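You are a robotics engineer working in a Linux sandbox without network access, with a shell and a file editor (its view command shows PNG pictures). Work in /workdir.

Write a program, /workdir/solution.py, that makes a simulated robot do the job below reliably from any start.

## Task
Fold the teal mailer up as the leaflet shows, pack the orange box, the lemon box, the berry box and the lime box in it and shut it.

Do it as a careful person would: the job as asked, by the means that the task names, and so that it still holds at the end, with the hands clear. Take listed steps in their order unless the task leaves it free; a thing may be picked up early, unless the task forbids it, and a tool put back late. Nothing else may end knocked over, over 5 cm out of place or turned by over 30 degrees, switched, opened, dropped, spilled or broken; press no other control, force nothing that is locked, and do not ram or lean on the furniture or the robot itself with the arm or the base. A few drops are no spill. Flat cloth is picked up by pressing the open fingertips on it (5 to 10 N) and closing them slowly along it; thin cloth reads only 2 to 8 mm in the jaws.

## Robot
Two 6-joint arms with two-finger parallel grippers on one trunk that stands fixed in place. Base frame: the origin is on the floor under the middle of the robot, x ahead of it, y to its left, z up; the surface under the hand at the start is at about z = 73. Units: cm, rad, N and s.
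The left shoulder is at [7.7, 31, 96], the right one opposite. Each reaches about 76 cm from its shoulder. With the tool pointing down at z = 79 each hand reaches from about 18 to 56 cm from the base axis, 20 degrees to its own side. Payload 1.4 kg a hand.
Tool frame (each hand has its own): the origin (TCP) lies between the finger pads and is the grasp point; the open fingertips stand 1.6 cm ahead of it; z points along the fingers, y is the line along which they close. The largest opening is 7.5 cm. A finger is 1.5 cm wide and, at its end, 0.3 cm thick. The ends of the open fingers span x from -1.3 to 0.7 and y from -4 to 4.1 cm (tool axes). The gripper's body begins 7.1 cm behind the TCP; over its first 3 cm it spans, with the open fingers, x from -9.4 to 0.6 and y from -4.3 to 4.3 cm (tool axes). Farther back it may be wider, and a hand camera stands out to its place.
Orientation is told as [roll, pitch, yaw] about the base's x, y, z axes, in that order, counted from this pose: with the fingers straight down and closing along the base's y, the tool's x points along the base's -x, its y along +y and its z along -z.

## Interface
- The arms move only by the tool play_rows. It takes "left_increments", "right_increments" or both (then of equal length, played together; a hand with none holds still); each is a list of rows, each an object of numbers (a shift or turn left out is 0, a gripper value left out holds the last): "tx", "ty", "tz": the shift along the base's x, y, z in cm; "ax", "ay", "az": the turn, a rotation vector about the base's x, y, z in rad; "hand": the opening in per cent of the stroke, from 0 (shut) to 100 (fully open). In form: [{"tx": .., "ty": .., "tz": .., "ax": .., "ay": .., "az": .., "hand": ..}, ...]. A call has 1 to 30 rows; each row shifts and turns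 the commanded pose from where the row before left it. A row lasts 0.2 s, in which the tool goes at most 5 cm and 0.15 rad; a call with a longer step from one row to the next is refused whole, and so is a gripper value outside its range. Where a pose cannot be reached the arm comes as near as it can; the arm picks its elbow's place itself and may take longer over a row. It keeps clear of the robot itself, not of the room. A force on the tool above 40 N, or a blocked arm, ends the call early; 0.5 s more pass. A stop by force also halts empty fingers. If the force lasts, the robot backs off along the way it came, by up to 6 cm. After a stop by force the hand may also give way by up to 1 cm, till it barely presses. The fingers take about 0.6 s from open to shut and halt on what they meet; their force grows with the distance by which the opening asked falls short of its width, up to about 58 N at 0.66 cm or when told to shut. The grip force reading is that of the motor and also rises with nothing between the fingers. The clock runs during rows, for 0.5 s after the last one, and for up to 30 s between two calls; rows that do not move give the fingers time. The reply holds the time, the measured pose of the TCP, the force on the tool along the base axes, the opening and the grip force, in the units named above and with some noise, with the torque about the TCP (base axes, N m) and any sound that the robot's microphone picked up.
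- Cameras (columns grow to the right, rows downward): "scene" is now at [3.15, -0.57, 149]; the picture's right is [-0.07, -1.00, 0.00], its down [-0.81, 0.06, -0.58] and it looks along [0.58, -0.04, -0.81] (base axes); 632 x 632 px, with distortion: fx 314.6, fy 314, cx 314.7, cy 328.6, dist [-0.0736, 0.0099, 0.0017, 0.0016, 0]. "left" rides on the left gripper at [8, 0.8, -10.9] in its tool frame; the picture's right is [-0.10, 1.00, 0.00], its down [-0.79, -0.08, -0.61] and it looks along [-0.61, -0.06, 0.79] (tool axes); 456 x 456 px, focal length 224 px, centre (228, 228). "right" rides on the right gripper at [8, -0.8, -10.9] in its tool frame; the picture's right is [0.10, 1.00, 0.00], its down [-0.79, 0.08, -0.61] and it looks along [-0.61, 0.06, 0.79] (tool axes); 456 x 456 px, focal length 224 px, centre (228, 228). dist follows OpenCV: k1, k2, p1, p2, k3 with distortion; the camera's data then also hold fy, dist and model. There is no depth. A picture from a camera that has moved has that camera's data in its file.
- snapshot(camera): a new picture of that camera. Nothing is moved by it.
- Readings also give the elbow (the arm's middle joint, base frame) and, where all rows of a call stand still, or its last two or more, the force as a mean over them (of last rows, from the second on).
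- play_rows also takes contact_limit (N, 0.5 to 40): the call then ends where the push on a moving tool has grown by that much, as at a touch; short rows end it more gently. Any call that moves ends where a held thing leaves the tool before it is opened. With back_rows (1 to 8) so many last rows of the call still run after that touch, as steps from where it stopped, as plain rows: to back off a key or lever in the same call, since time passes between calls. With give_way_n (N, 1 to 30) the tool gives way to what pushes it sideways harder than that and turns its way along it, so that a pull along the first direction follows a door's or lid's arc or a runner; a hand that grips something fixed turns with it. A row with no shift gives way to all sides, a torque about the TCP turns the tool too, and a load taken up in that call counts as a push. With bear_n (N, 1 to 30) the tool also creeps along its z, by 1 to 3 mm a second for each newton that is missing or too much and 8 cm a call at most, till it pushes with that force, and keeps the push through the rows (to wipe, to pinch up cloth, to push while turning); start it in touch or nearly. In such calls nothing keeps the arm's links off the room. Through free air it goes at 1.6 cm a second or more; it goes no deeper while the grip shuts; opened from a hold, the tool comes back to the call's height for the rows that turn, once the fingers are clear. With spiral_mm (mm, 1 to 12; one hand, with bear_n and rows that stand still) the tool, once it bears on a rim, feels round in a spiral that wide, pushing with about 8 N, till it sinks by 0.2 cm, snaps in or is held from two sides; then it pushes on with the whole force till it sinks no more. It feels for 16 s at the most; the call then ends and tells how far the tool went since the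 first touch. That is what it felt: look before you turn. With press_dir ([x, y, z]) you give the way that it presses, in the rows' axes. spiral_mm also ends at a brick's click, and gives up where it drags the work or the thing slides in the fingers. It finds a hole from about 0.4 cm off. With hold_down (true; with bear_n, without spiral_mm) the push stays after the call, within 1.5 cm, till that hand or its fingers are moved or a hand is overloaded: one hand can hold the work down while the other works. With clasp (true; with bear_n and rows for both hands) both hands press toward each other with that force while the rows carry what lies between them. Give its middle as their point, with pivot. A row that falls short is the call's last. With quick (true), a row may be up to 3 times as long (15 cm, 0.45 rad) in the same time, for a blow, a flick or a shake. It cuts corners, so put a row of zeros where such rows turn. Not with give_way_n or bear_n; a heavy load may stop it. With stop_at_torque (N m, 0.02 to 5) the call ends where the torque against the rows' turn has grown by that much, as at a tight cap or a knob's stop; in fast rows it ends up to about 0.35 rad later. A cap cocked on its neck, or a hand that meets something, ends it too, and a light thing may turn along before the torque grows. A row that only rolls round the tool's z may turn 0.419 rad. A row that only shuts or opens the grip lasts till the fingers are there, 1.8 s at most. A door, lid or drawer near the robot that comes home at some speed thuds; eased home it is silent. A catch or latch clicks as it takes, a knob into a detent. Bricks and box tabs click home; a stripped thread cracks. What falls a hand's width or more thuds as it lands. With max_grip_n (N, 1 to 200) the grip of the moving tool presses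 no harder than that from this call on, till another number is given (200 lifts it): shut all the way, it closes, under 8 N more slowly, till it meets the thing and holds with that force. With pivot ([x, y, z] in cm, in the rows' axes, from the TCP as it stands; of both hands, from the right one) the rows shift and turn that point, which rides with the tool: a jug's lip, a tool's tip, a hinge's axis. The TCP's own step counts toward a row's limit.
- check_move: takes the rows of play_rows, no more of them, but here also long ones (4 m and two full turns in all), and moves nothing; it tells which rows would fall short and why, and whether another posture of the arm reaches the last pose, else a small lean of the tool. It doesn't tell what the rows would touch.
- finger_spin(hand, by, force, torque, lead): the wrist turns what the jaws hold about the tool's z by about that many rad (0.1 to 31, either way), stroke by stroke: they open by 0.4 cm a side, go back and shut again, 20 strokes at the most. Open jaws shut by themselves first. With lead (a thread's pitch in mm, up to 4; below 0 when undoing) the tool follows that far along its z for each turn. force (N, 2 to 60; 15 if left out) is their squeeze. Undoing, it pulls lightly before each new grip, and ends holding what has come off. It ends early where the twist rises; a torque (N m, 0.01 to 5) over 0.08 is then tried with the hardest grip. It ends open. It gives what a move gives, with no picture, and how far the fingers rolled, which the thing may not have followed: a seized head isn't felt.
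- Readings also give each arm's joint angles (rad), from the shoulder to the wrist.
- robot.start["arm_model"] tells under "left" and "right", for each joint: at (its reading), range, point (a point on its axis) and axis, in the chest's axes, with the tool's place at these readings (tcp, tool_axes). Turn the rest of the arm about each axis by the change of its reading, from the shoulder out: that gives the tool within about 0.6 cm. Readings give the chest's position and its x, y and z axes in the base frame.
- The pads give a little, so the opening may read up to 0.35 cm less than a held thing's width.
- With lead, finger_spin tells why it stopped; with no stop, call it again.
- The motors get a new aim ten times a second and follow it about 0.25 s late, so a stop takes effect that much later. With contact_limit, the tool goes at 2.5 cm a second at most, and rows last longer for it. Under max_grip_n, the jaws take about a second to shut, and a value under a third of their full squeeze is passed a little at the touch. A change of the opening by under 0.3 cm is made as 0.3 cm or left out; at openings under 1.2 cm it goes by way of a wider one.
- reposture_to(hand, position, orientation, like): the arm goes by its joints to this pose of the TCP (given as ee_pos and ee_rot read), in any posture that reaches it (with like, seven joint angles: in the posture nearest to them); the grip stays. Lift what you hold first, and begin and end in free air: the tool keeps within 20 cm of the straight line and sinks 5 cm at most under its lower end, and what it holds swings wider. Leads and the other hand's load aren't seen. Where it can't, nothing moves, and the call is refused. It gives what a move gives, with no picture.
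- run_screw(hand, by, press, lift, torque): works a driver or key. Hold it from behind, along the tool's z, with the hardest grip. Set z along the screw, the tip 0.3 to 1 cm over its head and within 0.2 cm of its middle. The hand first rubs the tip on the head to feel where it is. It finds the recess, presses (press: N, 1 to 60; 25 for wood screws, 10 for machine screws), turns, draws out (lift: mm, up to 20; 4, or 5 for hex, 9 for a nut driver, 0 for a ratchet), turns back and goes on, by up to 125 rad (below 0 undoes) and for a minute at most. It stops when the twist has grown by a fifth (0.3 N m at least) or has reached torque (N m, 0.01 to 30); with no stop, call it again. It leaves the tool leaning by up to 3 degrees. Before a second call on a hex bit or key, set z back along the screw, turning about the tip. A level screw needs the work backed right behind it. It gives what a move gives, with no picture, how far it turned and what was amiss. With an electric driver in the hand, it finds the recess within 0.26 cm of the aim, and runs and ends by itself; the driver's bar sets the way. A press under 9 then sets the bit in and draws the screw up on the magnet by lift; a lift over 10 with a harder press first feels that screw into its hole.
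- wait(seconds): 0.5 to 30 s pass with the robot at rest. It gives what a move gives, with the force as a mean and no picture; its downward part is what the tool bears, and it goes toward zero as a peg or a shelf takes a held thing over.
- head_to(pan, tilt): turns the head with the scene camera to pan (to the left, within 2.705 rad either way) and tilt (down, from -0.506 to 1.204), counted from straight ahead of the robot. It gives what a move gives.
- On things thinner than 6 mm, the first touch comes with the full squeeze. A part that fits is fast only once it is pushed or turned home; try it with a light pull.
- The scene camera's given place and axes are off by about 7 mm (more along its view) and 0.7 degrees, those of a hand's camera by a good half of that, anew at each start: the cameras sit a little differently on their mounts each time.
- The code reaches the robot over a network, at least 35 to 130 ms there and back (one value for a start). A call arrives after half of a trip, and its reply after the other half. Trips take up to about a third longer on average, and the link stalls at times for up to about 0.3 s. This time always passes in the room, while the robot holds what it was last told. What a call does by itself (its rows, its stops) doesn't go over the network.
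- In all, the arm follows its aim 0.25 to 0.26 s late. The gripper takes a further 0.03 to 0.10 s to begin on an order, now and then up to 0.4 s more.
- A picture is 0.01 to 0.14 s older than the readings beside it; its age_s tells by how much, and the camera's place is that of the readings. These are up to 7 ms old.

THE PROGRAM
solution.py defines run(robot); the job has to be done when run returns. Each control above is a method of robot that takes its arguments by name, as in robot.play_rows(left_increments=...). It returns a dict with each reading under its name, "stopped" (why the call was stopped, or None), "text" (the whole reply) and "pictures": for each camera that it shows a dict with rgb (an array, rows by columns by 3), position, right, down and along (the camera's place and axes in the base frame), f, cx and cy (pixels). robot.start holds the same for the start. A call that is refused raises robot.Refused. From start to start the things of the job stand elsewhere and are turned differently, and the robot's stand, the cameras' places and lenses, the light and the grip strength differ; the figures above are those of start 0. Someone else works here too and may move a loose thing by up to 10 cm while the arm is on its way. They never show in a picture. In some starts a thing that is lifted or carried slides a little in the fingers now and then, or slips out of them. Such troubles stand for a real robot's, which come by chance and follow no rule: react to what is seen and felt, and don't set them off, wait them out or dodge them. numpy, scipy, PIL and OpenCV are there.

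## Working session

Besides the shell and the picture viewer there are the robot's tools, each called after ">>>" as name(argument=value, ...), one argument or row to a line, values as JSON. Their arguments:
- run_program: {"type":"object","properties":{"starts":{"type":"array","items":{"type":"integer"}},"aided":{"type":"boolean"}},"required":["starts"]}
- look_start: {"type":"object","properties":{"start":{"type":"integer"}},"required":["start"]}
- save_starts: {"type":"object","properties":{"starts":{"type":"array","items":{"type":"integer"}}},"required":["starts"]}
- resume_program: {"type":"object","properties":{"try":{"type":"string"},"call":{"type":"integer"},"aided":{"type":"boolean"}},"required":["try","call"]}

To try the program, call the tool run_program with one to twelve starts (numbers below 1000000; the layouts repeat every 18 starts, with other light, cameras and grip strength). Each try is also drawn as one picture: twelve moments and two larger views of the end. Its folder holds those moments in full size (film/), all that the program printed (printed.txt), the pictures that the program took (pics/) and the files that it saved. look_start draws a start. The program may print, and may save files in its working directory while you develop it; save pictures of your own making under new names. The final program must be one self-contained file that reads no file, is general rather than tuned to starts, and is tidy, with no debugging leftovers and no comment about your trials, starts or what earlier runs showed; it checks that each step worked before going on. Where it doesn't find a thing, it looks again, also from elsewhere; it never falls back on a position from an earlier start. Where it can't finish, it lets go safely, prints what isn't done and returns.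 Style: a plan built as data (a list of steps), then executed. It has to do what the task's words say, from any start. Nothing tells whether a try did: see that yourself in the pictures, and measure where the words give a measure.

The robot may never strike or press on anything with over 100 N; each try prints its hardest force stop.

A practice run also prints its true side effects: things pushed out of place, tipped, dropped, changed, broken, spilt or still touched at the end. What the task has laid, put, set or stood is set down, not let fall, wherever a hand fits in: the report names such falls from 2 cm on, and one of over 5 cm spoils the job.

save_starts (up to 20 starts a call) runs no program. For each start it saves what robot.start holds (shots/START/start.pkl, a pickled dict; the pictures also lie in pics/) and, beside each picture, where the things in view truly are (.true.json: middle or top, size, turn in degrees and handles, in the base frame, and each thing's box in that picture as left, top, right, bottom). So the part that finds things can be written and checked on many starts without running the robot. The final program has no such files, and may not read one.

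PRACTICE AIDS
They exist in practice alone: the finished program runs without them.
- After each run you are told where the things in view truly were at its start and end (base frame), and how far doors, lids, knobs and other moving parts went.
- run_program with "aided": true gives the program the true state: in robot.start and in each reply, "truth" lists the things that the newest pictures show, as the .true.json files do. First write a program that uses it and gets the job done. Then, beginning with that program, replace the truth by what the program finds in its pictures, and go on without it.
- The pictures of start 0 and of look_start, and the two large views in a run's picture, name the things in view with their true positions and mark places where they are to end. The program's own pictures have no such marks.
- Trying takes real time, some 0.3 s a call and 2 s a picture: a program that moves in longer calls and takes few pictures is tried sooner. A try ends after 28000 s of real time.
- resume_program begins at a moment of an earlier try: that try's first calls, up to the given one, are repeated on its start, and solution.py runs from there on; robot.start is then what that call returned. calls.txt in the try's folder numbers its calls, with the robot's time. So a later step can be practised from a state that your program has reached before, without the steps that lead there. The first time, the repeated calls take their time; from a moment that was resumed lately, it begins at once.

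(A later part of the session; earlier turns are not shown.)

```bash
cd /workdir; cat src/e_job.py
```

```text
# ---------------------------------------------------------------- poses at the mailer

OTHER = {"left": "right", "right": "left"}
EAR_STANDS, WALL_STANDS = 72, 79        # least angles of an ear and its wall that a side can be rolled over
FOLLOW = 0.8                            # share of the fingers' way that a blank dragged by them goes
GAP = 7.8                               # between the open fingertips

# Where a hand holds the card down: spot (u, v), stance, opening, force.
ON_FLOOR_FRONT = ((6, -2), (0, 38, 5, 90), 0, 15)
ON_FLOOR_BACK = ((6, 1.5), (0, 35, 12, 90), 0, 15)
ON_FLOOR_INSIDE = ((3.3, 0), (-90, 34, 16, 180), 0, 14)
ON_SIDE_FLAP = ((17.3, 0), (0, 38, 0, 90), STROKE, 22)

# Ways of a fingertip along a panel's outer face: crease angle, u, v, clearance, stance.
UNDER_LID = [(0, 8.6, 14.5, 0, -90, 0, 55, 180), (15, 8.3, 14.5, 0, -90, 0, 58, 180),
             (50, 8.3, 14, 0, -90, 0, 60, 180), (80, 8.3, 13.5, 0.1, -90, -5, 55, 180),
             (100, 8.3, 13, 0.1, -90, -5, 50, 180)]
ONTO_LID = [(40, 8.3, 14, 0, -90, 0, 60, 180), (58, 8.3, 14, 0.1, -90, -5, 60, 180), (78, 5, 13.5, 0.4, -90, -8, 57, 180)]
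BEHIND_BACK = [(62, 5, 11, 1.2, -90, -14, 60, 180), (90, 5, 11, 0.4, -90, -5, 55, 180),
               (105, 5, 11, 0.3, -90, -3, 51, 180), (125, 5, 11, 0.2, -90, 0, 45, 180), (151, 5, 11, 0.1, -90, 10, 35, 180)]
BEHIND_FRONT = [(15, 5.5, -9.15, 1.25, 0, 35, 28, 90), (40, 5.5, -9.3, 0.65, 0, 35, 28, 90),
                (65, 5.5, -9.3, 0.35, 0, 35, 27, 90), (95, 5.5, -8.85, 0.35, 0, 35, 20, 90),
                (130, 5.5, -8.7, 0.3, 0, 35, 15, 90), (156, 5.5, -8.8, 0.2, 0, 35, 15, 90)]
BEHIND_EAR = {
    "back": [(-22, 11.6, 5.8, 0.5, 187, -31, 8, -90), (0, 11.6, 5.8, 0.4, 187, -31, 8, -90),
             (25, 11.6, 6.15, 0.4, 187, -31, -8, -90), (60, 11.4, 6.4, 0.3, 187, -29, -27, -90),
             (90, 11.3, 6.35, 0.3, 187, -27, -31, -90), (138, 11.3, 6.3, 0.4, 187, -24, -31, -90)],
    "front": [(-22, 11.6, -5.8, 0.5, 187, -24, 22, 90), (0, 11.6, -5.8, 0.4, 187, -24, 22, 90),
              (25, 11.5, -6.15, 0.4, 187, -24, 18, 90), (60, 11.2, -6.3, 0.3, 187, -24, 10, 90),
              (90, 10.9, -6.1, 0.3, 187, -24, 5, 90), (143, 10.9, -6.0, 0.4, 187, -24, 0, 90)]}
BEHIND_WALL = {"front": [(angle, 6, -8.6, 0.3, 0, 35, 20, 90) for angle in (55, 94)],
               "back": [(angle, 5.5, 8.9, 0.3, -90, -5, 55, 180) for angle in (55, 94)]}

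# Rolling a side over: outer wall's angle, inner wall's angle to it, way along the inner wall, clearance,
# pitch, lean, and room between the second finger and the outer wall (jaws shut where it is below 0).
ROLL = [(3, 22, 1.9, 0.5, 0, 50, -9), (20, 32, 2.1, 0.35, 0, 50, -9), (50, 42, 2.6, 0.25, 8, 54, -9),
        (78, 55, 3.0, 0.15, 22, 52, -9), (81, 58, 3.05, 0.14, 24, 49, 0.6), (93, 72, 3.3, 0.1, 34, 36, 0.6),
        (92, 95, 3.3, 0.1, 38, 18, 0.1), (90, 125, 3.5, 0.1, 38, 3, 0), (90, 150, 3.9, 0.05, 38, 0, 0),
        (90, 162, 3.9, 0, 38, 0, 0)]

# Leading the tuck flap in: lid's angle, flap's angle, way along the flap, least opening, force.
TUCK_IN = [(54, 116, 3.3, 4, 1.8), (54, 124, 3.1, 0, 1.9), (58, 122, 3.1, 0, 1.7), (63, 119, 3.1, 0, 1.7),
           (67, 116, 3.1, 0, 1.7), (71, 112, 3.1, 0, 1.7), (73, 109, 3.1, 0, 1.7)]


def stays(angle):
    """The angle that a crease springs back to from this one."""
    return 0.6 * (angle - 15)


def outside(mailer, side, panel, u, v, clear):
    """A point off a panel's outer face and the direction into that face, as the hand on that side sees them."""
    rot, shift = mailer.frames()[panel]
    mirror = np.array([SIDES[side], 1, 1])
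    point = mailer.local(rot @ (np.array([u, v, -clear]) * mirror) + shift)
    return point * mirror, rot[:, 2] @ mailer.axes * mirror


def arc(mailer, side, panel, keys, first, last, stiffness=0.0):
    """Poses of a fingertip that follows a panel from one crease angle to another.

    It leans on the panel as hard as a crease of that stiffness (N cm per degree) pushes back.
    """
    keys, poses, (_, crease, axis, _) = np.array(keys, float), [], PANELS[panel]
    for angle in np.linspace(first, last, 2 + int(abs(last - first) / 5)):
        u, v, clear, *stance = (np.interp(angle, keys[:, 0], column) for column in keys.T[1:])
        point, inward = outside(mailer.but({panel: angle}), side, panel, u, v, clear)
        point[2] = max(point[2], 0.3)
        lever = np.linalg.norm(np.cross([SIDES[side] * u, v, 0] - crease, axis))
        push = stiffness * max(angle - max(mailer[panel], stays(angle)), 0) / lever
        poses.append(Stance(mailer, side, *stance).at(point, push * inward, opening=0, pace=0.8))
    return poses


def roll_pose(mailer, side, outer, fold, along, clear, pitch, lean, room):
    """One finger on the inner side wall; the other one, once the jaws are open, outside the outer wall."""
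    folded = mailer.but({f"{side} outer": outer, f"{side} rim": fold / 2, f"{side} inner": fold / 2})
    point, inward = outside(folded, side, f"{side} inner", 13.76 + along, -1.0, clear)
    point[2] = max(point[2], 0.3)
    gap = 0 if room < 0 else (SIDE_U + 0.1 + room - point[0]) / np.cos(np.radians(lean))
    return Stance(mailer, side, -90, pitch, lean, 180).at(point, inward * min(0.9, 0.3 + outer / 120), gap, 0.7, -gap / 2)


def flap_grip(mailer, side, panel, opening=0, pitch=45):
    """The jaws on both faces of a wing, or of the tuck flap."""
    upright = mailer.but({"back": 90, "lid": 0, panel: 0})
    u, height, pitch = (4.8, 16.66, 41) if panel == "tuck" else (LID_U + 2.1, 10.6, pitch)
    pose = Stance(upright, side, 0, pitch).at([u, HALF_V, height])
    (rot0, shift0), (rot, shift) = upright.frames()[panel], mailer.frames()[panel]
    return Pose(rot @ rot0.T @ (pose.tip - shift0) + shift, rot @ rot0.T @ pose.axes, opening=opening)


def straddle(mailer, side, panel, spot, stance, clear=0.1, least=0.0, force=0.0):
    """One finger at a spot on the outer face of a wing or the tuck flap, the other one on the lid."""
    stance = Stance(mailer, side, *stance)
    if panel != "tuck":
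        stance.corner = -stance.corner
    point, inward = outside(mailer, side, panel, *spot, clear)
    rot, shift = mailer.frames()["lid"]
    gap = ((shift - stance.origin - stance.frame @ point) @ rot[:, 2] - 0.1) / (stance.across @ rot[:, 2])
    gap = max(gap, least)
    return stance.at(point, force * inward, gap, 0.7, -gap / 2)


def over_wing(mailer, side, wing, lid, clear=0.15, least=0.0):
    folded, stance = mailer.but({f"{side} wing": wing, "lid": lid}), (20, 42, np.clip(lid + 10, 10, 52), 90)
    return straddle(folded, side, f"{side} wing", (LID_U + 2.7, 17.2 - lid / 60), stance, clear, least)


def over_tuck(mailer, lid, tuck, along, least, force, clear=0.1):
    folded = mailer.but({"lid": lid, "tuck": tuck})
    return straddle(folded, "right", "tuck", (1.5, 19.47 + along), (0, 45, 32, 90), clear, least, force)


def on_lid(mailer, lid, u, force=0.0):
    point, inward = outside(mailer.but({"lid": lid}), "left", "lid", u, 17.4, 0.15)
    return Stance(mailer, "left", 0, 51).at(point, force * inward, 0, 0.6)


def on_side_wall(mailer, side, opening=0):
    return Stance(mailer, side, -90, 43).at([EAR_U, -1.8, 3.4], opening=opening)


def box_grip(bottom, axes, pitch, height=0.8):
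    """The jaws across a box with this middle of its underside and these axes, the camera toward its x."""
    hand = axes @ tool_axes(0, pitch)
    return Pose(bottom + axes @ [0.4, 0, height] - 0.55 * np.clip(pitch / 10, -1, 1) * hand[:, 0], hand)


# ---------------------------------------------------------------- folding

class Folder(Watcher):
    """Slides the mailer about and folds its creases."""

    def approach(self, paths, **options):
        """Swing hands to the first poses of their paths, see that the mailer is still there, and go on."""
        self.rig.move_both({side: [path[0].swung()] for side, path in paths.items()}, **options)
        if not self.touching:
            self.confirm()
        self.touching |= set(paths)
        self.rig.move_both({side: path[1:] for side, path in paths.items()})
        self.rig.settle(*paths)

    def withdraw(self, *sides, opening=None):
        """Ease off, back the hands out along their fingers and take them to their lookouts."""
        goals = {side: self.rig.arms[side].goal for side in sides}
        self.rig.move_both({side: [goal.shifted(0, opening=opening)] * (3 if opening else 1)
                            + [goal.shifted(0.4 * UP), goal.shifted(0.4 * UP).backed(8)] for side, goal in goals.items()})
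        self.touching -= set(sides)
        self.look_out(*sides)

    @contextmanager
    def holding(self, side, spot, stance, opening, force):
        """Keep the card down with one hand."""
        stance, spot = Stance(self.mailer, side, *stance), np.r_[spot, 0.15]
        self.approach({side: [stance.at(spot, opening=opening).backed(8), stance.at(spot + UP)]})
        self.rig.move(side, stance.at(spot, -2 * UP, pace=0.4), stance.at(spot, -force * UP))
        yield
        self.withdraw(side)

    def stroke(self, goal, spots):
        """Press fingertips on these spots of the card and slide it toward a goal; it follows only in part."""
        mailer, ways = self.mailer, {}
        centre, swing = mailer.place(CENTRE), wrap(goal["yaw"] - mailer["yaw"])
        for side, spot in spots.items():
            way = [centre + t * (goal.place(CENTRE) - centre) + about(UP, t * swing) @ (mailer.place(spot) - centre)
                   for t in np.linspace(0, 1 / FOLLOW, 7)]
            axes = self.rig.arms[side].easy_axes(way) if mailer["back"] < 10 else Stance(mailer, side, 0, 38).axes
            ways[side] = [Pose(point - (0.55 * axes[:, 0] if axes[2, 0] < -0.1 else 0), axes, opening=0) for point in way]
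        self.approach({side: [way[0].shifted(7 * UP, opening=0), way[0].shifted(UP)] for side, way in ways.items()})
        self.rig.move_together({side: (
            [way[0].shifted(0, -2 * UP, pace=0.4), way[0].shifted(0, -8 * UP)],
            [b.shifted(0, -8 * UP + 3.5 * unit(b.tip - a.tip), pace=1.0) for a, b in zip(way, way[1:])],
            [way[-1].shifted(0, -8 * UP), way[-1], way[-1].shifted(7 * UP)]) for side, way in ways.items()})
        self.touching.clear()

    def slide(self, place):
        """Take the mailer one stroke nearer to one of its working places."""
        mailer, final = self.mailer, self.table.places[place]
        if mailer["right outer"] > 45:
            self.approach({"right": [on_side_wall(mailer, "right", 3.5).backed(7), on_side_wall(mailer, "right", 3.5)]})
            self.rig.move("right", *[on_side_wall(mailer, "right")] * 6, max_grip_n=15)
            self.rig.move("right", on_side_wall(final, "right").shifted(0, pace=0.7))
            self.rig.settle("right")
            self.withdraw("right", opening=3)
            goal = final
        else:
            goal = next_stop(mailer, final)
            swing, shift = wrap(goal["yaw"] - mailer["yaw"]), goal.place(CENTRE) - mailer.place(CENTRE)
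            if mailer["back"] > 10:
                spots = {side: np.array([16.8 * sign, 0, 0.15]) for side, sign in SIDES.items()}
            elif np.linalg.norm(shift) > 4:
                side = "left" if (mailer.place(CENTRE) + shift / 2)[1] > 0 else "right"
                near = mailer.local([34, -6 * SIDES[side], TABLE_Z] - shift) - CENTRE
                spots = {side: CENTRE + near * [1, 1, 0] * min(1, 5 / np.linalg.norm(near))}
            else:
                across = about(UP, -90 - mailer["yaw"] - swing / FOLLOW / 2)[:, 0]
                spots = {side: CENTRE + min(11, on_card(sign * across) - 1.5) * sign * across for side, sign in SIDES.items()}
            self.stroke(goal, spots)
        return {key: goal[key] for key in PLACE}

    def lift_edge(self, sides, panel, crease, way, length, least=8, target=45):
        """Raise a flat panel's edge: one finger stands on the card, the other one carries the edge round it.

        crease is the point (u, v) of the crease to work at, way the direction (degrees) from there to the edge.
        """
        rig, first = self.rig, np.clip(self.mailer[panel], 0, 15)
        out, gap, press = about(UP, way)[:, 0], GAP - 0.8, 14
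        behind = gap - length * np.cos(np.radians(first))
        anchor, rate = np.r_[crease, 0.1] - behind * out, length / (length + behind)

        def pose(roll, gap, force, share=0.0, opening=None, lift=0.0, pace=2.0):
            """The hand rolled about the standing finger; the other one takes a share of the force."""
            along = np.cos(np.radians(roll - 1.2)) * out + np.sin(np.radians(roll - 1.2)) * UP
            dip = max(pitch, np.interp(roll, (5, 25), (0, 28)))
            stance = Stance(self.mailer, "right", 0 if way % 180 else -90, dip, roll - 1.2, way)
            return stance.at(anchor + lift * UP + share * gap * along, -force * UP, opening, pace, out.sum() * gap * (share - 0.5))

        for pitch, side in itertools.product(range(least, 40, 4), sides):
            arm = rig.arms[side]
            if arm.reaches((pose(roll, GAP, 0, lift=lift) for roll in (0, 10, 20, 30) for lift in (0, 6)), 0.25):
                break
        self.rest(OTHER[side])
        self.approach({side: [pose(0, GAP, 0, opening=STROKE, lift=6), pose(0, GAP, 0, lift=0.7)]}, max_grip_n=9)
        rig.move(side, pose(0, GAP, 2, 0.5, pace=0.3), pose(0, GAP, press / 2, 0.3), pose(0, GAP, press, 0.3))
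        rig.move(side, *[pose(0, gap, press, 0.3, gap - 2.8)] * 7)
        for angles in np.array_split(np.arange(first + 3, target + 1, 3.0), 3):
            path = []
            for angle in angles:
                roll = rate * (angle - first)
                gap = behind * np.cos(np.radians(roll)) + length * np.cos(np.radians(angle - roll))
                path.append(pose(roll, gap, min(press + roll, 21), 0, gap - 2.8))
            rig.move(side, *path, holding=True)
            if arm.opening < gap - 2.2:
                break
        else:
            rig.wait(4)
        roll = min(roll, rate * max(stays(target) - first, 0))
        rig.move(side, pose(roll, gap, press), pose(roll, GAP, 6, 0, STROKE), pose(roll, GAP, 3), pose(roll, GAP, 0, lift=0.5),
                 pose(roll, GAP, 0, lift=4), pose(0, GAP, 0, lift=6))
        self.touching.clear()

    def sweep(self, side, panel, keys, stiffness, dwell, entry, mailer=None):
        """Push a panel past its place, let the crease set, and ease it back; entry lists offsets to come in by."""
        mailer, frame = mailer or self.mailer, Stance(self.mailer, side).frame
        top = keys[-1][0]
        way = arc(mailer, side, panel, keys, max(keys[0][0], mailer[panel] - 20), top, stiffness)
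        self.approach({side: [way[0].shifted(frame @ offset, opening=0) for offset in entry]})
        self.rig.move(side, *way)
        self.rig.wait(dwell)
        same_spot = [(key[0], *keys[-1][1:3], *key[3:]) for key in keys]
        way = arc(mailer, side, panel, same_spot, top, max(keys[0][0], stays(top) - 8))
        self.rig.move(side, *way, *(way[-1].shifted(frame @ offset) for offset in entry[::-1]))

    def raise_back(self):
        """Slip a finger in under the raised wing and bring up the back wall by the lid."""
        rig, mailer, stance = self.rig, self.mailer, Stance(self.mailer, "right", -90, 0, 55, 180)
        with self.holding("left", *ON_FLOOR_FRONT):
            self.approach({"right": [stance.at([14.5, 14.5, 6], opening=0), stance.at([13.5, 14.5, 1])]})
            rig.move("right", stance.at([13.5, 14.5, 0.25], -UP, pace=0.4), stance.at([11, 14.5, 0.25], -UP, pace=0.6),
                     *arc(mailer, "right", "back", UNDER_LID, 0, 95, 0.15))
            rig.wait(2)
            rig.move("right", *arc(mailer, "right", "back", UNDER_LID, 95, 40))
        with self.holding("left", *ON_SIDE_FLAP):
            rig.move("right", *arc(mailer, "right", "back", ONTO_LID + BEHIND_BACK[2:], 40, 151, 0.15))
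            rig.wait(10)
            way = arc(mailer, "right", "back", BEHIND_BACK, 151, 73)
            rig.move("right", *way, way[-1].shifted(mailer.axes @ [9, 0, 2]))
            self.look_out("right")

    def crease_back(self):
        with self.holding("left", *ON_SIDE_FLAP):
            self.sweep("right", "back", BEHIND_BACK, 0.15, 10, [(8.8, -0.3, 0.3), (4, 0.2, 0.2)])
            self.look_out("right")

    def crease_front(self):
        with self.holding("left", *ON_FLOOR_BACK):
            self.sweep("right", "front", BEHIND_FRONT, 0.15, 10, [(0, -1.8, 6), (0, -1.5, 0)])
            self.look_out("right")

    def crease_ears(self, side):
        with self.holding(OTHER[side], *ON_SIDE_FLAP):
            for wall, keys in BEHIND_EAR.items():
                ear = f"{side} {wall} ear"
                if self.mailer[ear] < EAR_STANDS:
                    self.sweep(side, ear, keys, 0.045, 7, [(5.5, 0, 6.5), (2.5, 0, 1.5)], self.mailer.but({wall: 84}))
            self.look_out(side)

    def right_walls(self):
        """Push the front and back wall upright again where they lean outward."""
        with self.holding("left", *ON_SIDE_FLAP):
            for wall, entry in (("back", [(9.5, 0, 3), (4, 0, 1)]), ("front", [(3, -2, 5), (0, 0, 1)])):
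                if self.mailer[wall] < WALL_STANDS + 3:
                    self.sweep("right", wall, BEHIND_WALL[wall], 0.15, 3, entry)
                    self.look_out("right")

    def take_flaps(self, flaps, **options):
        """Shut the jaws lightly on wings or the tuck flap."""
        grips = {side: flap_grip(self.mailer, side, panel, 4, **options) for side, panel in flaps.items()}
        self.approach({side: [grip.backed(6), grip] for side, grip in grips.items()})
        self.rig.move_both({side: [grip.shifted(0, opening=0)] * 6 for side, grip in grips.items()}, max_grip_n=8)

    def flatten_wing(self):
        """Bend the raised wing back level with the lid, out of the side wall's way."""
        grips = [flap_grip(self.mailer.but({"right wing": angle, "back": back}), "right", "right wing", pitch=40)
                 for angle, back in ((0, 85), (-20, 88), (0, 86))]
        with self.holding("left", *ON_SIDE_FLAP):
            self.take_flaps({"right": "right wing"}, pitch=40)
            self.rig.move("right", *grips[:2])
            self.rig.wait(4)
            self.rig.move("right", grips[2])
            self.withdraw("right", opening=3)

    def latch_side(self, side):
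        """Roll a side wall up and over the ears, squeeze it flat and press its tabs into the floor."""
        rig, mailer = self.rig, self.mailer
        low = Stance(mailer, side, -90, 0, 50, 180)
        with self.holding(OTHER[side], *ON_FLOOR_INSIDE):
            self.approach({side: [low.at([21.5, -1, 6], opening=0), low.at([20.5, -1, 1])]}, max_grip_n=10)
            rig.move(side, low.at([20, -1, 0.3], -0.5 * UP, pace=0.4), low.at([17, -1, 0.3], -0.5 * UP, pace=0.6))
            for first, last in zip(ROLL, ROLL[1:]):
                keys = [last] if first[-1] < 0 <= last[-1] else np.linspace(first, last, 6)[1:]
                rig.move(side, *(roll_pose(mailer, side, *key) for key in keys))
            _, v, height = mailer.local(rig.arms[side].pose.tip)
            squeeze = Pose(mailer.place([EAR_U * SIDES[side], v, height]), rig.arms[side].goal.axes)
            rig.move(side, *[squeeze.shifted(0, 3 * UP, opening=0)] * 6, max_grip_n=22)
            clicks = rig.clicks
            for down, sink in ((14, 0.5), (18, 1.0)):
                if rig.clicks == clicks:
                    rig.move(side, *[squeeze.shifted(-sink * UP, -down * UP, opening=0)] * 6, max_grip_n=6)
            rig.move(side, *[squeeze.shifted(-UP, opening=2.5)] * 3, squeeze, squeeze.backed(7))
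        self.touching.clear()

    def crease_wings(self):
        """Take both wings and fold them in turn, so that each hand steadies the mailer for the other."""
        rig, last = self.rig, [self.mailer[f"{side} wing"] for side in SIDES]
        self.take_flaps({side: f"{side} wing" for side in SIDES})
        for angles in ((45, 45), (45, 110), (45, 62), (110, 50), (62, 62)):
            rig.move_both({side: [flap_grip(self.mailer.but({f"{side} wing": angle}), side, f"{side} wing")
                                  for angle in np.linspace(start, end, 8)[1:]] for side, start, end in zip(SIDES, last, angles)})
            if max(angles) > 100:
                rig.wait(6)
            last = angles
        self.withdraw(*SIDES, opening=3)

    def crease_tuck(self):
        rig, mailer = self.rig, self.mailer

        def grips(first, last):
            return [flap_grip(mailer.but({"lid": lid, "tuck": tuck}), "right", "tuck") for lid, tuck in np.linspace(first, last, 10)]

        self.approach({"left": [on_side_wall(mailer, "left", 3).backed(6), on_side_wall(mailer, "left", 3)]})
        rig.move("left", *[on_side_wall(mailer, "left")] * 6, max_grip_n=15)
        self.take_flaps({"right": "tuck"})
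        rig.move("right", *grips((mailer["lid"], mailer["tuck"]), (-42, 114)))
        rig.wait(8)
        rig.move("right", *grips((-42, 114), (-2, 60))[::3])
        self.withdraw("right", opening=3)
        self.withdraw("left", opening=3)

    def lower_lid(self):
        """Squeeze the wings in, bring the lid down till they are inside, and press it on so that it stays half shut."""
        rig, mailer, lid = self.rig, self.mailer, self.mailer["lid"]
        aside = {side: mailer.axes[:, 0] * 5 * sign for side, sign in SIDES.items()}
        first = {side: over_wing(mailer, side, mailer[f"{side} wing"], lid, 0.9, 3.8) for side in SIDES}
        self.approach({side: [pose.shifted(aside[side] + UP, opening=pose.opening), pose] for side, pose in first.items()})
        rig.move_both({side: [over_wing(mailer, side, wing, lid, 0.1, 3.3) for wing in np.linspace(mailer[f"{side} wing"], 101, 6)]
                       for side in SIDES})
        rig.move_both({side: [over_wing(mailer, side, 101, angle) for angle in np.linspace(lid, 53, 9)[1:]] for side in SIDES})
        away = {side: over_wing(mailer, side, 88, 50, 0.5, 3.5) for side in SIDES}
        leave = {side: [pose, pose.shifted(aside[side] + 3 * UP), pose.shifted(aside[side] + 9 * UP)] for side, pose in away.items()}
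        rig.move("left", *leave["left"])
        rig.move("left", on_lid(mailer, 50, 5).shifted(4 * UP, opening=0), on_lid(mailer, 45, 5), on_lid(mailer, 54, 5, 1))
        rig.move("right", *leave["right"])
        self.look_out("right")
        rig.move("left", on_lid(mailer, 62, 5, 1), on_lid(mailer, 69, 5, 1))
        rig.wait(3)
        rig.move("left", *(on_lid(mailer, angle, 5) for angle in (60, 48, 38)))
        self.withdraw("left")

    def tuck_in(self):
        """With one hand behind the mailer, bend the tuck flap back and lead it down behind the front wall."""
        rig, mailer = self.rig, self.mailer
        lid, tuck, stop = mailer["lid"], mailer["tuck"], Stance(mailer, "left", 22, 54)
        behind = [stop.at([10, 7.5, 9], opening=0), stop.at([4, 7, 3.6]), stop.at([-0.7, 6.5, 3.4])]
        self.approach({"left": behind})
        rig.move("left", stop.at([-0.7, 5.3, 3.4], pace=0.5))
        first = over_tuck(mailer, lid, tuck, 3.6, 5.5, 0, 0.6)
        self.approach({"right": [first.shifted(mailer.axes @ [5, 0, 6], opening=first.opening), first.shifted(3 * UP), first]})
        keys = [*np.linspace((lid, tuck + 5, 3.6, 5.2, 0.5), (54, 108, 3.5, 4.8, 1.6), 6), *TUCK_IN]
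        extra = rig.follow("right", [over_tuck(mailer, *key) for key in keys])
        pose = over_tuck(mailer, 73, 100, 2.6, 0, 0)
        rig.move("right", pose.shifted(0, extra * UP, pose.opening), pose.shifted(0, extra * UP, pose.opening + 1.5))
        self.withdraw("right")
        rig.move("left", *behind[::-1])
        self.touching.clear()

    def press_lid(self):
        mailer = self.mailer
        first = on_lid(mailer, mailer["lid"] - 8, 0)
        self.approach({"left": [first.shifted(6 * UP, opening=0), first]})
        self.rig.move("left", *(on_lid(mailer, max(lid, mailer["lid"]), 0, force) for lid, force in ((76, 1), (83, 2), (90, 4), (90, 6))))
        self.rig.wait(5)
        self.rig.move("left", on_lid(mailer, 90, 0), on_lid(mailer, 90, 0).shifted(7 * UP))
        self.touching.clear()


def on_card(direction):
    """How far the flat blank reaches from its middle in a direction."""
    outlines = [outline[:, :2].astype(np.float32) for *_, outline in PANELS.values()]
    for reach in np.arange(5, 14, 0.5):
        point = tuple((CENTRE + reach * direction)[:2])
        if max(cv2.pointPolygonTest(outline, point, True) for outline in outlines) < -0.4:
            break
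    return reach


def next_stop(mailer, final):
    """Where one stroke is to take the blank: toward its place first, then round."""
    swing, shift = np.clip(wrap(final["yaw"] - mailer["yaw"]), -35, 35), final.place(CENTRE) - mailer.place(CENTRE)
    if np.linalg.norm(shift) > 4 and mailer["back"] < 10:
        swing, shift = 0, shift * min(1, 10 / np.linalg.norm(shift))
    turned = mailer.but({"yaw": mailer["yaw"] + swing})
    x, y, _ = turned.origin + mailer.place(CENTRE) + shift - turned.place(CENTRE)
    return turned.but({"x": x, "y": y})
```

```bash
cd /workdir; cat src/a_geom.py src/c_robot.py
```

```text
import copy
import itertools
import re
from collections import namedtuple
from contextlib import contextmanager

import cv2
import numpy as np
from scipy.ndimage import map_coordinates
from scipy.optimize import least_squares
from scipy.spatial import cKDTree
from scipy.spatial.transform import Rotation

SIDES = {"left": -1, "right": 1}        # sign of each hand's side along the mailer's length
TABLE_Z = 73.0
UP = np.array([0.0, 0.0, 1.0])


class Trouble(Exception):
    """A step could not be done."""


# ---------------------------------------------------------------- geometry

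def turn(vector):
    return cv2.Rodrigues(np.asarray(vector, float))[0]


def turn_vector(matrix):
    return Rotation.from_matrix(matrix).as_rotvec()


def about(axis, degrees):
    return turn(np.asarray(axis, float) * np.radians(degrees))


def unit(vector):
    vector = np.asarray(vector, float)
    return vector / np.linalg.norm(vector, axis=-1, keepdims=True)


def wrap(degrees, period=360.0):
    return (degrees + period / 2) % period - period / 2


FINGERS_DOWN = np.diag([-1.0, 1.0, -1.0])


def read_rotation(angles):
    return Rotation.from_euler("xyz", angles).as_matrix() @ FINGERS_DOWN


# ---------------------------------------------------------------- the mailer
# Flat coordinates (cm): u along the floor's length, v toward the lid, w out of the inner face.

CARD = 0.16
WALL = 5.0              # height of the walls
HALF_V = 4.89           # creases of the front and back wall
EAR_U = 8.05            # creases of the ears
SIDE_U = 8.28           # creases of the outer side walls
LID_U = 7.46            # creases of the lid's wings
LID = 9.58              # depth of the lid


def _panels():
    """name: (parent, point on the crease, crease axis, outline), parents first."""
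    def both(half):
        return half + [(-u, v) for u, v in reversed(half)]

    notch = [(1.1 * np.cos(a), -9.9 + 1.05 * np.sin(a)) for a in np.radians([70, 35, 0])]
    panels = {
        "floor": (None, (0, 0), (1, 0), both([(SIDE_U, -HALF_V), (SIDE_U, HALF_V)])),
        "front": ("floor", (0, -HALF_V), (-1, 0), both(notch + [(EAR_U, -9.9), (EAR_U, -HALF_V)])),
        "back": ("floor", (0, HALF_V), (1, 0), both([(EAR_U, HALF_V), (EAR_U, 9.89)])),
        "lid": ("back", (0, 9.89), (1, 0), both([(LID_U, 9.89), (LID_U, 19.47)])),
        "tuck": ("lid", (0, 19.47), (1, 0),
                 both([(7.0, 19.47), (7.0, 22.0), (6.75, 22.95), (6.0, 23.7), (5.0, 23.95)])),
    }
    ear = [(EAR_U, 5.08), (12.15, 5.08), (12.5, 5.45), (12.5, 8.05), (10.2, 9.6), (EAR_U, 9.72)]
    right = {
        "front ear": ("front", EAR_U, [(u, -v) for u, v in reversed(ear)]),
        "back ear": ("back", EAR_U, ear),
        "outer": ("floor", SIDE_U, [(SIDE_U, -4.9), (13.29, -4.9), (13.29, 4.9), (SIDE_U, 4.9)]),
        "rim": ("{} outer", 13.29, [(13.29, -4.65), (13.76, -4.65), (13.76, 4.65), (13.29, 4.65)]),
        "inner": ("{} rim", 13.76, [(13.76, -4.62), (18.58, -4.32), (18.58, 4.32), (13.76, 4.62)]),
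        "wing": ("lid", LID_U, [(LID_U, 10.0), (8.7, 10.5), (9.7, 11.3), (10.7, 12.5),
                                (11.58, 14.1), (11.58, 17.6), (LID_U, 19.0)]),
    }
    for side, s in SIDES.items():
        for name, (parent, crease, outline) in right.items():
            outline = [(s * u, v) for u, v in outline][::s]
            panels[f"{side} {name}"] = (parent.format(side), (s * crease, 0), (0, -s), outline)
    return {name: (parent, np.r_[point, 0.0], np.r_[axis, 0.0], np.c_[outline, np.zeros(len(outline))])
            for name, (parent, point, axis, outline) in panels.items()}


PANELS = _panels()
PLACE = ("x", "y", "yaw")


class Mailer:
    """Where the mailer lies (x, y, yaw) and how far each crease is folded, all angles in degrees."""

    def __init__(self, values):
        self.values = {name: 0.0 for name in PANELS if name != "floor"} | values

    def __getitem__(self, key):
        return self.values[key]

    def but(self, changes):
        return Mailer(self.values | changes)

    def moved(self, keys, steps):
        return self.but({key: self[key] + step for key, step in zip(keys, steps)})

    @property
    def axes(self):
        return about(UP, self["yaw"])

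    @property
    def origin(self):
        return np.array([self["x"], self["y"], TABLE_Z])

    def place(self, point):
        """From the mailer's axes (u, v, height over the table) to the base frame."""
        return np.asarray(point, float) @ self.axes.T + self.origin

    def local(self, point):
        return (np.asarray(point, float) - self.origin) @ self.axes

    def frames(self):
        """For each panel, the rotation and shift that take its flat coordinates to the base frame."""
        frames = {"floor": (self.axes, self.origin + UP * CARD / 2)}
        for name, (parent, point, axis, _) in PANELS.items():
            if parent:
                rot, shift = frames[parent]
                fold = about(axis, self[name])
                frames[name] = (rot @ fold, shift + rot @ (point - fold @ point))
        return frames

    def outlines(self):
        return {name: PANELS[name][3] @ rot.T + shift for name, (rot, shift) in self.frames().items()}


# ---------------------------------------------------------------- arm kinematics

JOINTS = [0, 1, 3, 4, 5, 6]


class Chain:
    """The six joints of one arm."""

    def __init__(self, start, side):
        model = start["arm_model"][side]
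        chest = np.array(start["chest position"], float)
        self.zero = np.array(model["at"])[JOINTS]
        self.limits = np.array(model["range"])[JOINTS]
        self.points = np.array(model["point"])[JOINTS] + chest
        self.axes = unit(np.array(model["axis"])[JOINTS])
        self.tcp = np.array(model["tcp"]) + chest
        self.tool = Rotation.from_matrix(np.array(model["tool_axes"]).T).as_matrix()

    def adjusted(self, offsets, shift, tilt):
        """This chain with offsets in its joints, and with its shoulder shifted and tilted."""
        chain, rot, shoulder = copy.copy(self), turn(np.r_[tilt, 0.0]), self.points[0]
        chain.zero, chain.axes, chain.tool = self.zero - offsets, self.axes @ rot.T, rot @ self.tool
        chain.points, chain.tcp = ((p - shoulder) @ rot.T + shoulder + shift for p in (self.points, self.tcp))
        return chain

    def links(self, q):
        """The TCP, the tool's axes, and a point and the direction of each joint's axis."""
        rot, shift, points, axes = np.eye(3), np.zeros(3), [], []
        for point, axis, angle in zip(self.points, self.axes, q - self.zero):
            points.append(rot @ point + shift)
            axes.append(rot @ axis)
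            step = turn(axis * angle)
            shift = shift + rot @ (point - step @ point)
            rot = rot @ step
        return rot @ self.tcp + shift, rot @ self.tool, np.array(points), np.array(axes)

    def pose(self, q):
        return self.links(q)[:2]

    def solve(self, position, rotation, q, lever=20.0):
        """Joint angles near q for a pose, and by how much (cm) they miss it."""
        for _ in range(60):
            tcp, tool, points, axes = self.links(q)
            miss = np.r_[position - tcp, lever * cv2.Rodrigues(rotation @ tool.T)[0].ravel()]
            if np.linalg.norm(miss) < 0.005:
                break
            jac = np.vstack([np.cross(axes, tcp - points).T, lever * axes.T])
            step = np.linalg.solve(jac.T @ jac + 0.5 * np.eye(6), jac.T @ miss)
            q = q + step * min(1.0, 0.4 / np.abs(step).max())
        return q, np.linalg.norm(miss)


# ---------------------------------------------------------------- the arms

TIP = np.array([0.0, 0.0, 1.6])                 # end of the shut fingers, tool frame
STROKE = 7.5
STIFFNESS = np.array([80.0, 70.0, 80.0, 10.0, 10.0, 10.0])              # N m / rad
FRICTION = np.array([0.004, 0.014, 0.0125, 0.009, 0.007, 0.0065])       # rad that a joint trails by
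BACKLASH = np.array([0.0025, 0.001, 0.001, 0.001, 0.0017, 0.0015])      # rad that a link trails its motor by
SAG = np.array([0.0, -0.005, 0.003, 0.003, 0.0, 0.0])
BODY_LIMITS = (([0.0, 0.0, -21.6], 23.0), ([10.0, 0.0, -12.5], 18.5))   # wrist and camera: least x
MIDDLE = np.array([0.6, 0.6, 1.6, 0.9, 1.57, 0.0])                      # a posture to start searches from


class Pose:
    """Where the fingertip is to be, the tool's axes, and the force (N) and torque (N cm) it is to exert there.

    pace is the way (cm) per row on the straight line to this pose; with None the joints swing straight there.
    """

    def __init__(self, tip, axes, force=(0, 0, 0), opening=None, pace=2.0):
        self.tip, self.axes, self.opening, self.pace = np.array(tip, float), axes, opening, pace
        self.force = np.r_[force, np.zeros(6 - len(force))]

    def shifted(self, shift, force=(0, 0, 0), opening=None, pace=2.0):
        return Pose(self.tip + shift, self.axes, force, opening, pace)

    @property
    def room(self):
        """How much nearer to the robot's chest the wrist and the camera may come."""
        return min((self.tip + self.axes @ point)[0] - least for point, least in BODY_LIMITS)

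    def backed(self, way):
        """This pose drawn back along the fingers, as far as the robot's chest allows."""
        shift = -way * self.axes[:, 2]
        shift[0] = max(shift[0], min(-self.room, 0))
        return self.shifted(shift, opening=self.opening)

    def swung(self):
        return self.shifted(0, opening=self.opening, pace=None)

    def toward(self, other, share):
        axes = turn(share * turn_vector(other.axes @ self.axes.T)) @ self.axes
        return Pose(self.tip + share * (other.tip - self.tip), axes,
                    self.force + share * (other.force - self.force), other.opening)

    def rows_to(self, other, pace):
        """How many rows the way to another pose takes."""
        angle = np.linalg.norm(turn_vector(other.axes @ self.axes.T))
        return max(np.linalg.norm(other.tip - self.tip) / pace, angle / min(0.13, 0.04 + 0.045 * pace),
                   np.linalg.norm(other.force[:3] - self.force[:3]) / 8)


class Arm:
    """One arm: its calibration, its readings and what it was last told."""

    def __init__(self, start, side):
        self.side, self.chain = side, Chain(start, side)
        self.true, self.mount = self.chain, np.zeros(6)
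        self.read(start)
        self.forget_aim()

    def read(self, reply):
        self.joints = np.array(reply[f"{self.side}_joint angles"], float)[JOINTS]
        self.opening = reply[f"{self.side}_opening"]
        self.told = (np.array(reply[f"{self.side}_ee_pos"], float), read_rotation(reply[f"{self.side}_ee_rot"]))

    def forget_aim(self):
        """Take the arm's present place for its aim, as the robot does after a stop."""
        self.aim = self.told
        self.wanted, self.lead, self.trim = self.joints.copy(), np.zeros(6), np.zeros(6)
        self.force = np.zeros(6)

    def pose_at(self, joints):
        tcp, axes = self.true.pose(joints)
        return Pose(tcp + axes @ TIP, axes)

    @property
    def pose(self):
        return self.pose_at(self.joints)

    @property
    def goal(self):
        return self.pose_at(self.wanted).shifted(0, self.force)

    def solve(self, pose, near=None, margin=0.03):
        """The joint readings for a pose, or None where it is out of reach."""
        q, miss = self.true.solve(pose.tip - pose.axes @ TIP, pose.axes, MIDDLE if near is None else near)
        low, high = self.chain.limits.T
        inside = (q > low + margin).all() and (q < high - margin).all() and q[2] > 0.35 + margin
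        return q if miss < 0.05 and inside else None

    def reaches(self, poses, margin=0.1):
        return all(pose.room > 0 and self.solve(pose, margin=margin) is not None for pose in poses)

    def easy_axes(self, points):
        """The most upright axes, the camera toward the shoulder, in which the fingertip gets to all the points."""
        away = np.mean(points, 0) - self.chain.points[0]
        yaw = np.degrees(np.arctan2(-away[1], -away[0]))
        for pitch in (0, 10, 20, 30, 38):
            axes = tool_axes(yaw, pitch)
            if self.reaches((Pose(point, axes) for point in points), 0.2):
                break
        return axes

    def tip_jacobian(self, joints):
        tcp, tool, points, axes = self.true.links(joints)
        return np.c_[np.cross(axes, tcp + tool @ TIP - points), axes].T

    def track(self, poses):
        """(joints, force, opening) for each row of the way through the poses."""
        rows, last, joints = [], self.goal, self.wanted
        for pose in poses:
            if pose.pace is None:
                first, joints = joints, self.reach(pose)
                way = [self.pose_at(first + k / 8 * (joints - first)) for k in range(9)]
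                count = 1 + int(8 * max(a.rows_to(b, 4.0) for a, b in zip(way, way[1:])))
                rows += [(first + k / count * (joints - first), pose.force, pose.opening) for k in range(1, count + 1)]
            else:
                count = 1 + int(last.rows_to(pose, pose.pace))
                for k in range(1, count + 1):
                    between = last.toward(pose, k / count)
                    joints = self.reach(between, joints)
                    rows.append((joints, between.force, between.opening))
            last = pose
        return rows

    def reach(self, pose, near=None):
        joints = self.solve(pose, near, margin=0.0)
        if joints is None:
            raise Trouble(f"the {self.side} hand cannot reach {pose.tip.round(1)}")
        return joints

    def advance(self, joints, force):
        """Move the aim so that the joints come to these angles against friction and a force; gives the step."""
        self.lead = np.clip(self.lead + 3 * (joints - self.wanted), -FRICTION, FRICTION)
        self.wanted, self.force = joints, force
        bend = self.tip_jacobian(joints).T @ force / 100 / STIFFNESS
        low, high = self.chain.limits.T
        aim = self.chain.pose(np.clip(joints + self.lead + self.trim + bend - SAG, low + 0.01, high - 0.01))
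        step = np.r_[aim[0] - self.aim[0], turn_vector(aim[1] @ self.aim[1].T)]
        self.aim = aim
        return step


def row_at(rows, share):
    """The row of (joints, force, opening) at a share of the way through a track."""
    place = max(share * len(rows) - 1, 0)
    (joints, force, _), after = rows[int(place)], rows[min(int(np.ceil(place)), len(rows) - 1)]
    return joints + place % 1 * (after[0] - joints), force + place % 1 * (after[1] - force), after[2]


class Rig:
    """The robot: moves the calibrated arms and takes pictures."""

    def __init__(self, robot):
        self.robot = robot
        self.arms = {side: Arm(robot.start, side) for side in SIDES}
        self.errors = np.zeros(40)          # of the scene camera and of both arms, as calibrated
        self.reply, self.clicks = robot.start, 0

    def take(self, reply):
        self.reply = reply
        self.clicks += "click" in str(reply.get("heard"))
        for arm in self.arms.values():
            arm.read(reply)

    def play(self, tracks, holding=False, **options):
        """Play rows of (joints, force, opening), for one arm or for both at once."""
        count = max(len(rows) for rows in tracks.values())
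        waiting = [{side: row_at(rows, (k + 1) / count) for side, rows in tracks.items()} for k in range(count)]
        while waiting:
            played, done = {side: [] for side in tracks}, []
            for number, rows in enumerate(waiting):
                if len(done) > 24:
                    break
                steps = {side: self.arms[side].advance(*row[:2]) for side, row in rows.items()}
                parts = 1 + int(max(max(np.linalg.norm(s[:3]) / 4.9, np.linalg.norm(s[3:]) / 0.148)
                                    for s in steps.values()))
                done += [number + 1] * parts
                for side, step in steps.items():
                    row = dict(zip(("tx", "ty", "tz", "ax", "ay", "az"), map(float, step / parts)))
                    if rows[side][2] is not None:
                        row["hand"] = float(np.clip(100 * rows[side][2] / STROKE, 0, 100))
                    played[side] += [row] * parts
            self.take(self.robot.play_rows(**{f"{side}_increments": rows for side, rows in played.items()}, **options))
            stop = self.reply["stopped"]
            if stop and "left the tool" in stop and not holding:
                for side in tracks:
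                    self.arms[side].aim = self.arms[side].told
                waiting = waiting[done[int(re.search(r"row (\d+)", stop).group(1)) - 1] - 1:]
            elif stop:
                for side in tracks:
                    self.arms[side].forget_aim()
                raise Trouble(f"a move was cut short: {stop}")
            elif "out of reach" in self.reply["text"]:
                raise Trouble("a pose was out of reach")
            else:
                waiting = waiting[done[-1]:]

    def move(self, side, *poses, **options):
        self.move_both({side: poses}, **options)

    def wait(self, seconds):
        self.take(self.robot.wait(seconds=seconds))

    def move_both(self, paths, **options):
        for side, poses in paths.items():
            if poses[0].pace is None:
                self.arms[side].trim = np.zeros(6)
        self.play({side: self.arms[side].track(poses) for side, poses in paths.items()}, **options)

    def move_together(self, stages):
        """Move hands through lists of poses, stage by stage, so that they begin and end each stage at once."""
        for paths in zip(*stages.values()):
            self.move_both(dict(zip(stages, paths)))

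    def settle(self, *sides, within=0.12, tries=3):
        """Take out what the free hands still miss their goals by."""
        for _ in range(tries):
            arms = [self.arms[side] for side in sides]
            arms = [arm for arm in arms if np.linalg.norm(arm.pose.tip - arm.goal.tip) > within]
            if not arms:
                return
            for arm in arms:
                miss = arm.wanted - arm.joints
                moving = np.abs(miss) > 0.0015
                arm.trim = np.clip(np.where(moving, arm.trim + miss * 0.8, arm.trim), -2 * FRICTION, 2 * FRICTION)
                arm.lead = np.where(moving & (miss * arm.lead < 0), 0.6 * FRICTION * np.sign(miss), arm.lead)
            self.play({arm.side: [(arm.wanted, arm.force, None)] for arm in arms})

    def follow(self, side, poses):
        """Lead a hand through poses under a load, making up for each miss by force; gives the force added last."""
        extra = np.zeros(3)
        for pose in poses:
            pose.force[:3] += extra
            self.move(side, pose)
            extra = np.clip(extra + 1.3 * (pose.tip - self.arms[side].pose.tip), -3, 3)
        return extra

    def lower(self, side):
        """Let a hand down till it touches something."""
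        way = self.arms[side].pose.tip[2] - TABLE_Z - 1.2
        self.take(self.robot.play_rows(**{f"{side}_increments": [{"tz": -way / 12}] * 12}, contact_limit=6))

    def free(self, sides):
        """Open the jaws and draw the hands back from wherever they are."""
        rows = {}
        for side in sides:
            arm = self.arms[side]
            step = (arm.pose.backed(8).tip - arm.pose.tip + 2 * UP) / 5
            rows[f"{side}_increments"] = ([{"hand": 100 * min(arm.opening + 2, STROKE) / STROKE}] * 4
                                          + [dict(zip(("tx", "ty", "tz"), map(float, step)))] * 5)
        self.take(self.robot.play_rows(**rows))

    def aim_anew(self, side):
        """Have the robot take a free hand's place for its aim."""
        self.arms[side].forget_aim()
        self.take(self.robot.reposture_to(hand=side, position=list(self.reply[f"{side}_ee_pos"]), like=list(
            self.reply[f"{side}_joint angles"]), orientation=list(self.reply[f"{side}_ee_rot"])))

    def look(self, camera):
        picture = self.robot.snapshot(camera=camera)["pictures"][camera]
        view = View(camera, picture)
        if camera in self.arms:
            view.ride_on(self.arms[camera])
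        self.place_camera(view)
        return view

    def place_camera(self, view):
        """Put a view's camera where the calibration has it."""
        position, axes = view.told
        if view.camera in self.arms:
            arm = self.arms[view.camera]
            tcp, tool = arm.true.pose(view.joints)
            view.position, view.axes = tcp + tool @ (position + arm.mount[:3]), tool @ turn(arm.mount[3:]) @ axes
        else:
            view.position, view.axes = position + self.errors[:3], turn(self.errors[3:6]) @ axes


def tool_axes(yaw, pitch=0.0, lean=0.0, toward=0.0):
    """Fingers down with the camera on the side `yaw`, that side dipped by `pitch`, then leaned to point `toward`."""
    side = about(UP, toward) @ [1.0, 0.0, 0.0]
    return about(np.cross(side, UP), lean) @ about(UP, yaw) @ about([0, 1, 0], pitch) @ np.diag([1.0, -1.0, -1.0])


class Stance:
    """A way to hold a hand at the mailer. Places and angles are written for the right hand, mirrored for the left."""

    def __init__(self, mailer, side, yaw=0.0, pitch=0.0, lean=0.0, toward=90.0):
        sign, axes = SIDES[side], tool_axes(yaw, pitch, lean, toward)
        self.origin, self.frame = mailer.origin, mailer.axes * [sign, 1, 1]
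        self.axes = self.frame @ axes * [1, sign, 1]
        self.corner = 0.55 * np.clip(pitch / 10, -1, 1) * self.axes[:, 0]      # the fingertip's lower corner
        self.across = -self.frame @ axes[:, 1]

    def at(self, point, force=(0, 0, 0), opening=None, pace=2.0, finger=0.0):
        """The pose with the fingertip, or a finger that far along the jaws' line, at a point (u, v, height)."""
        lever, force = self.corner + finger * self.across, self.frame @ np.asarray(force, float)
        return Pose(self.origin + self.frame @ np.asarray(point, float) - lever, self.axes,
                    np.r_[force, np.cross(lever, force)], opening, pace)
```

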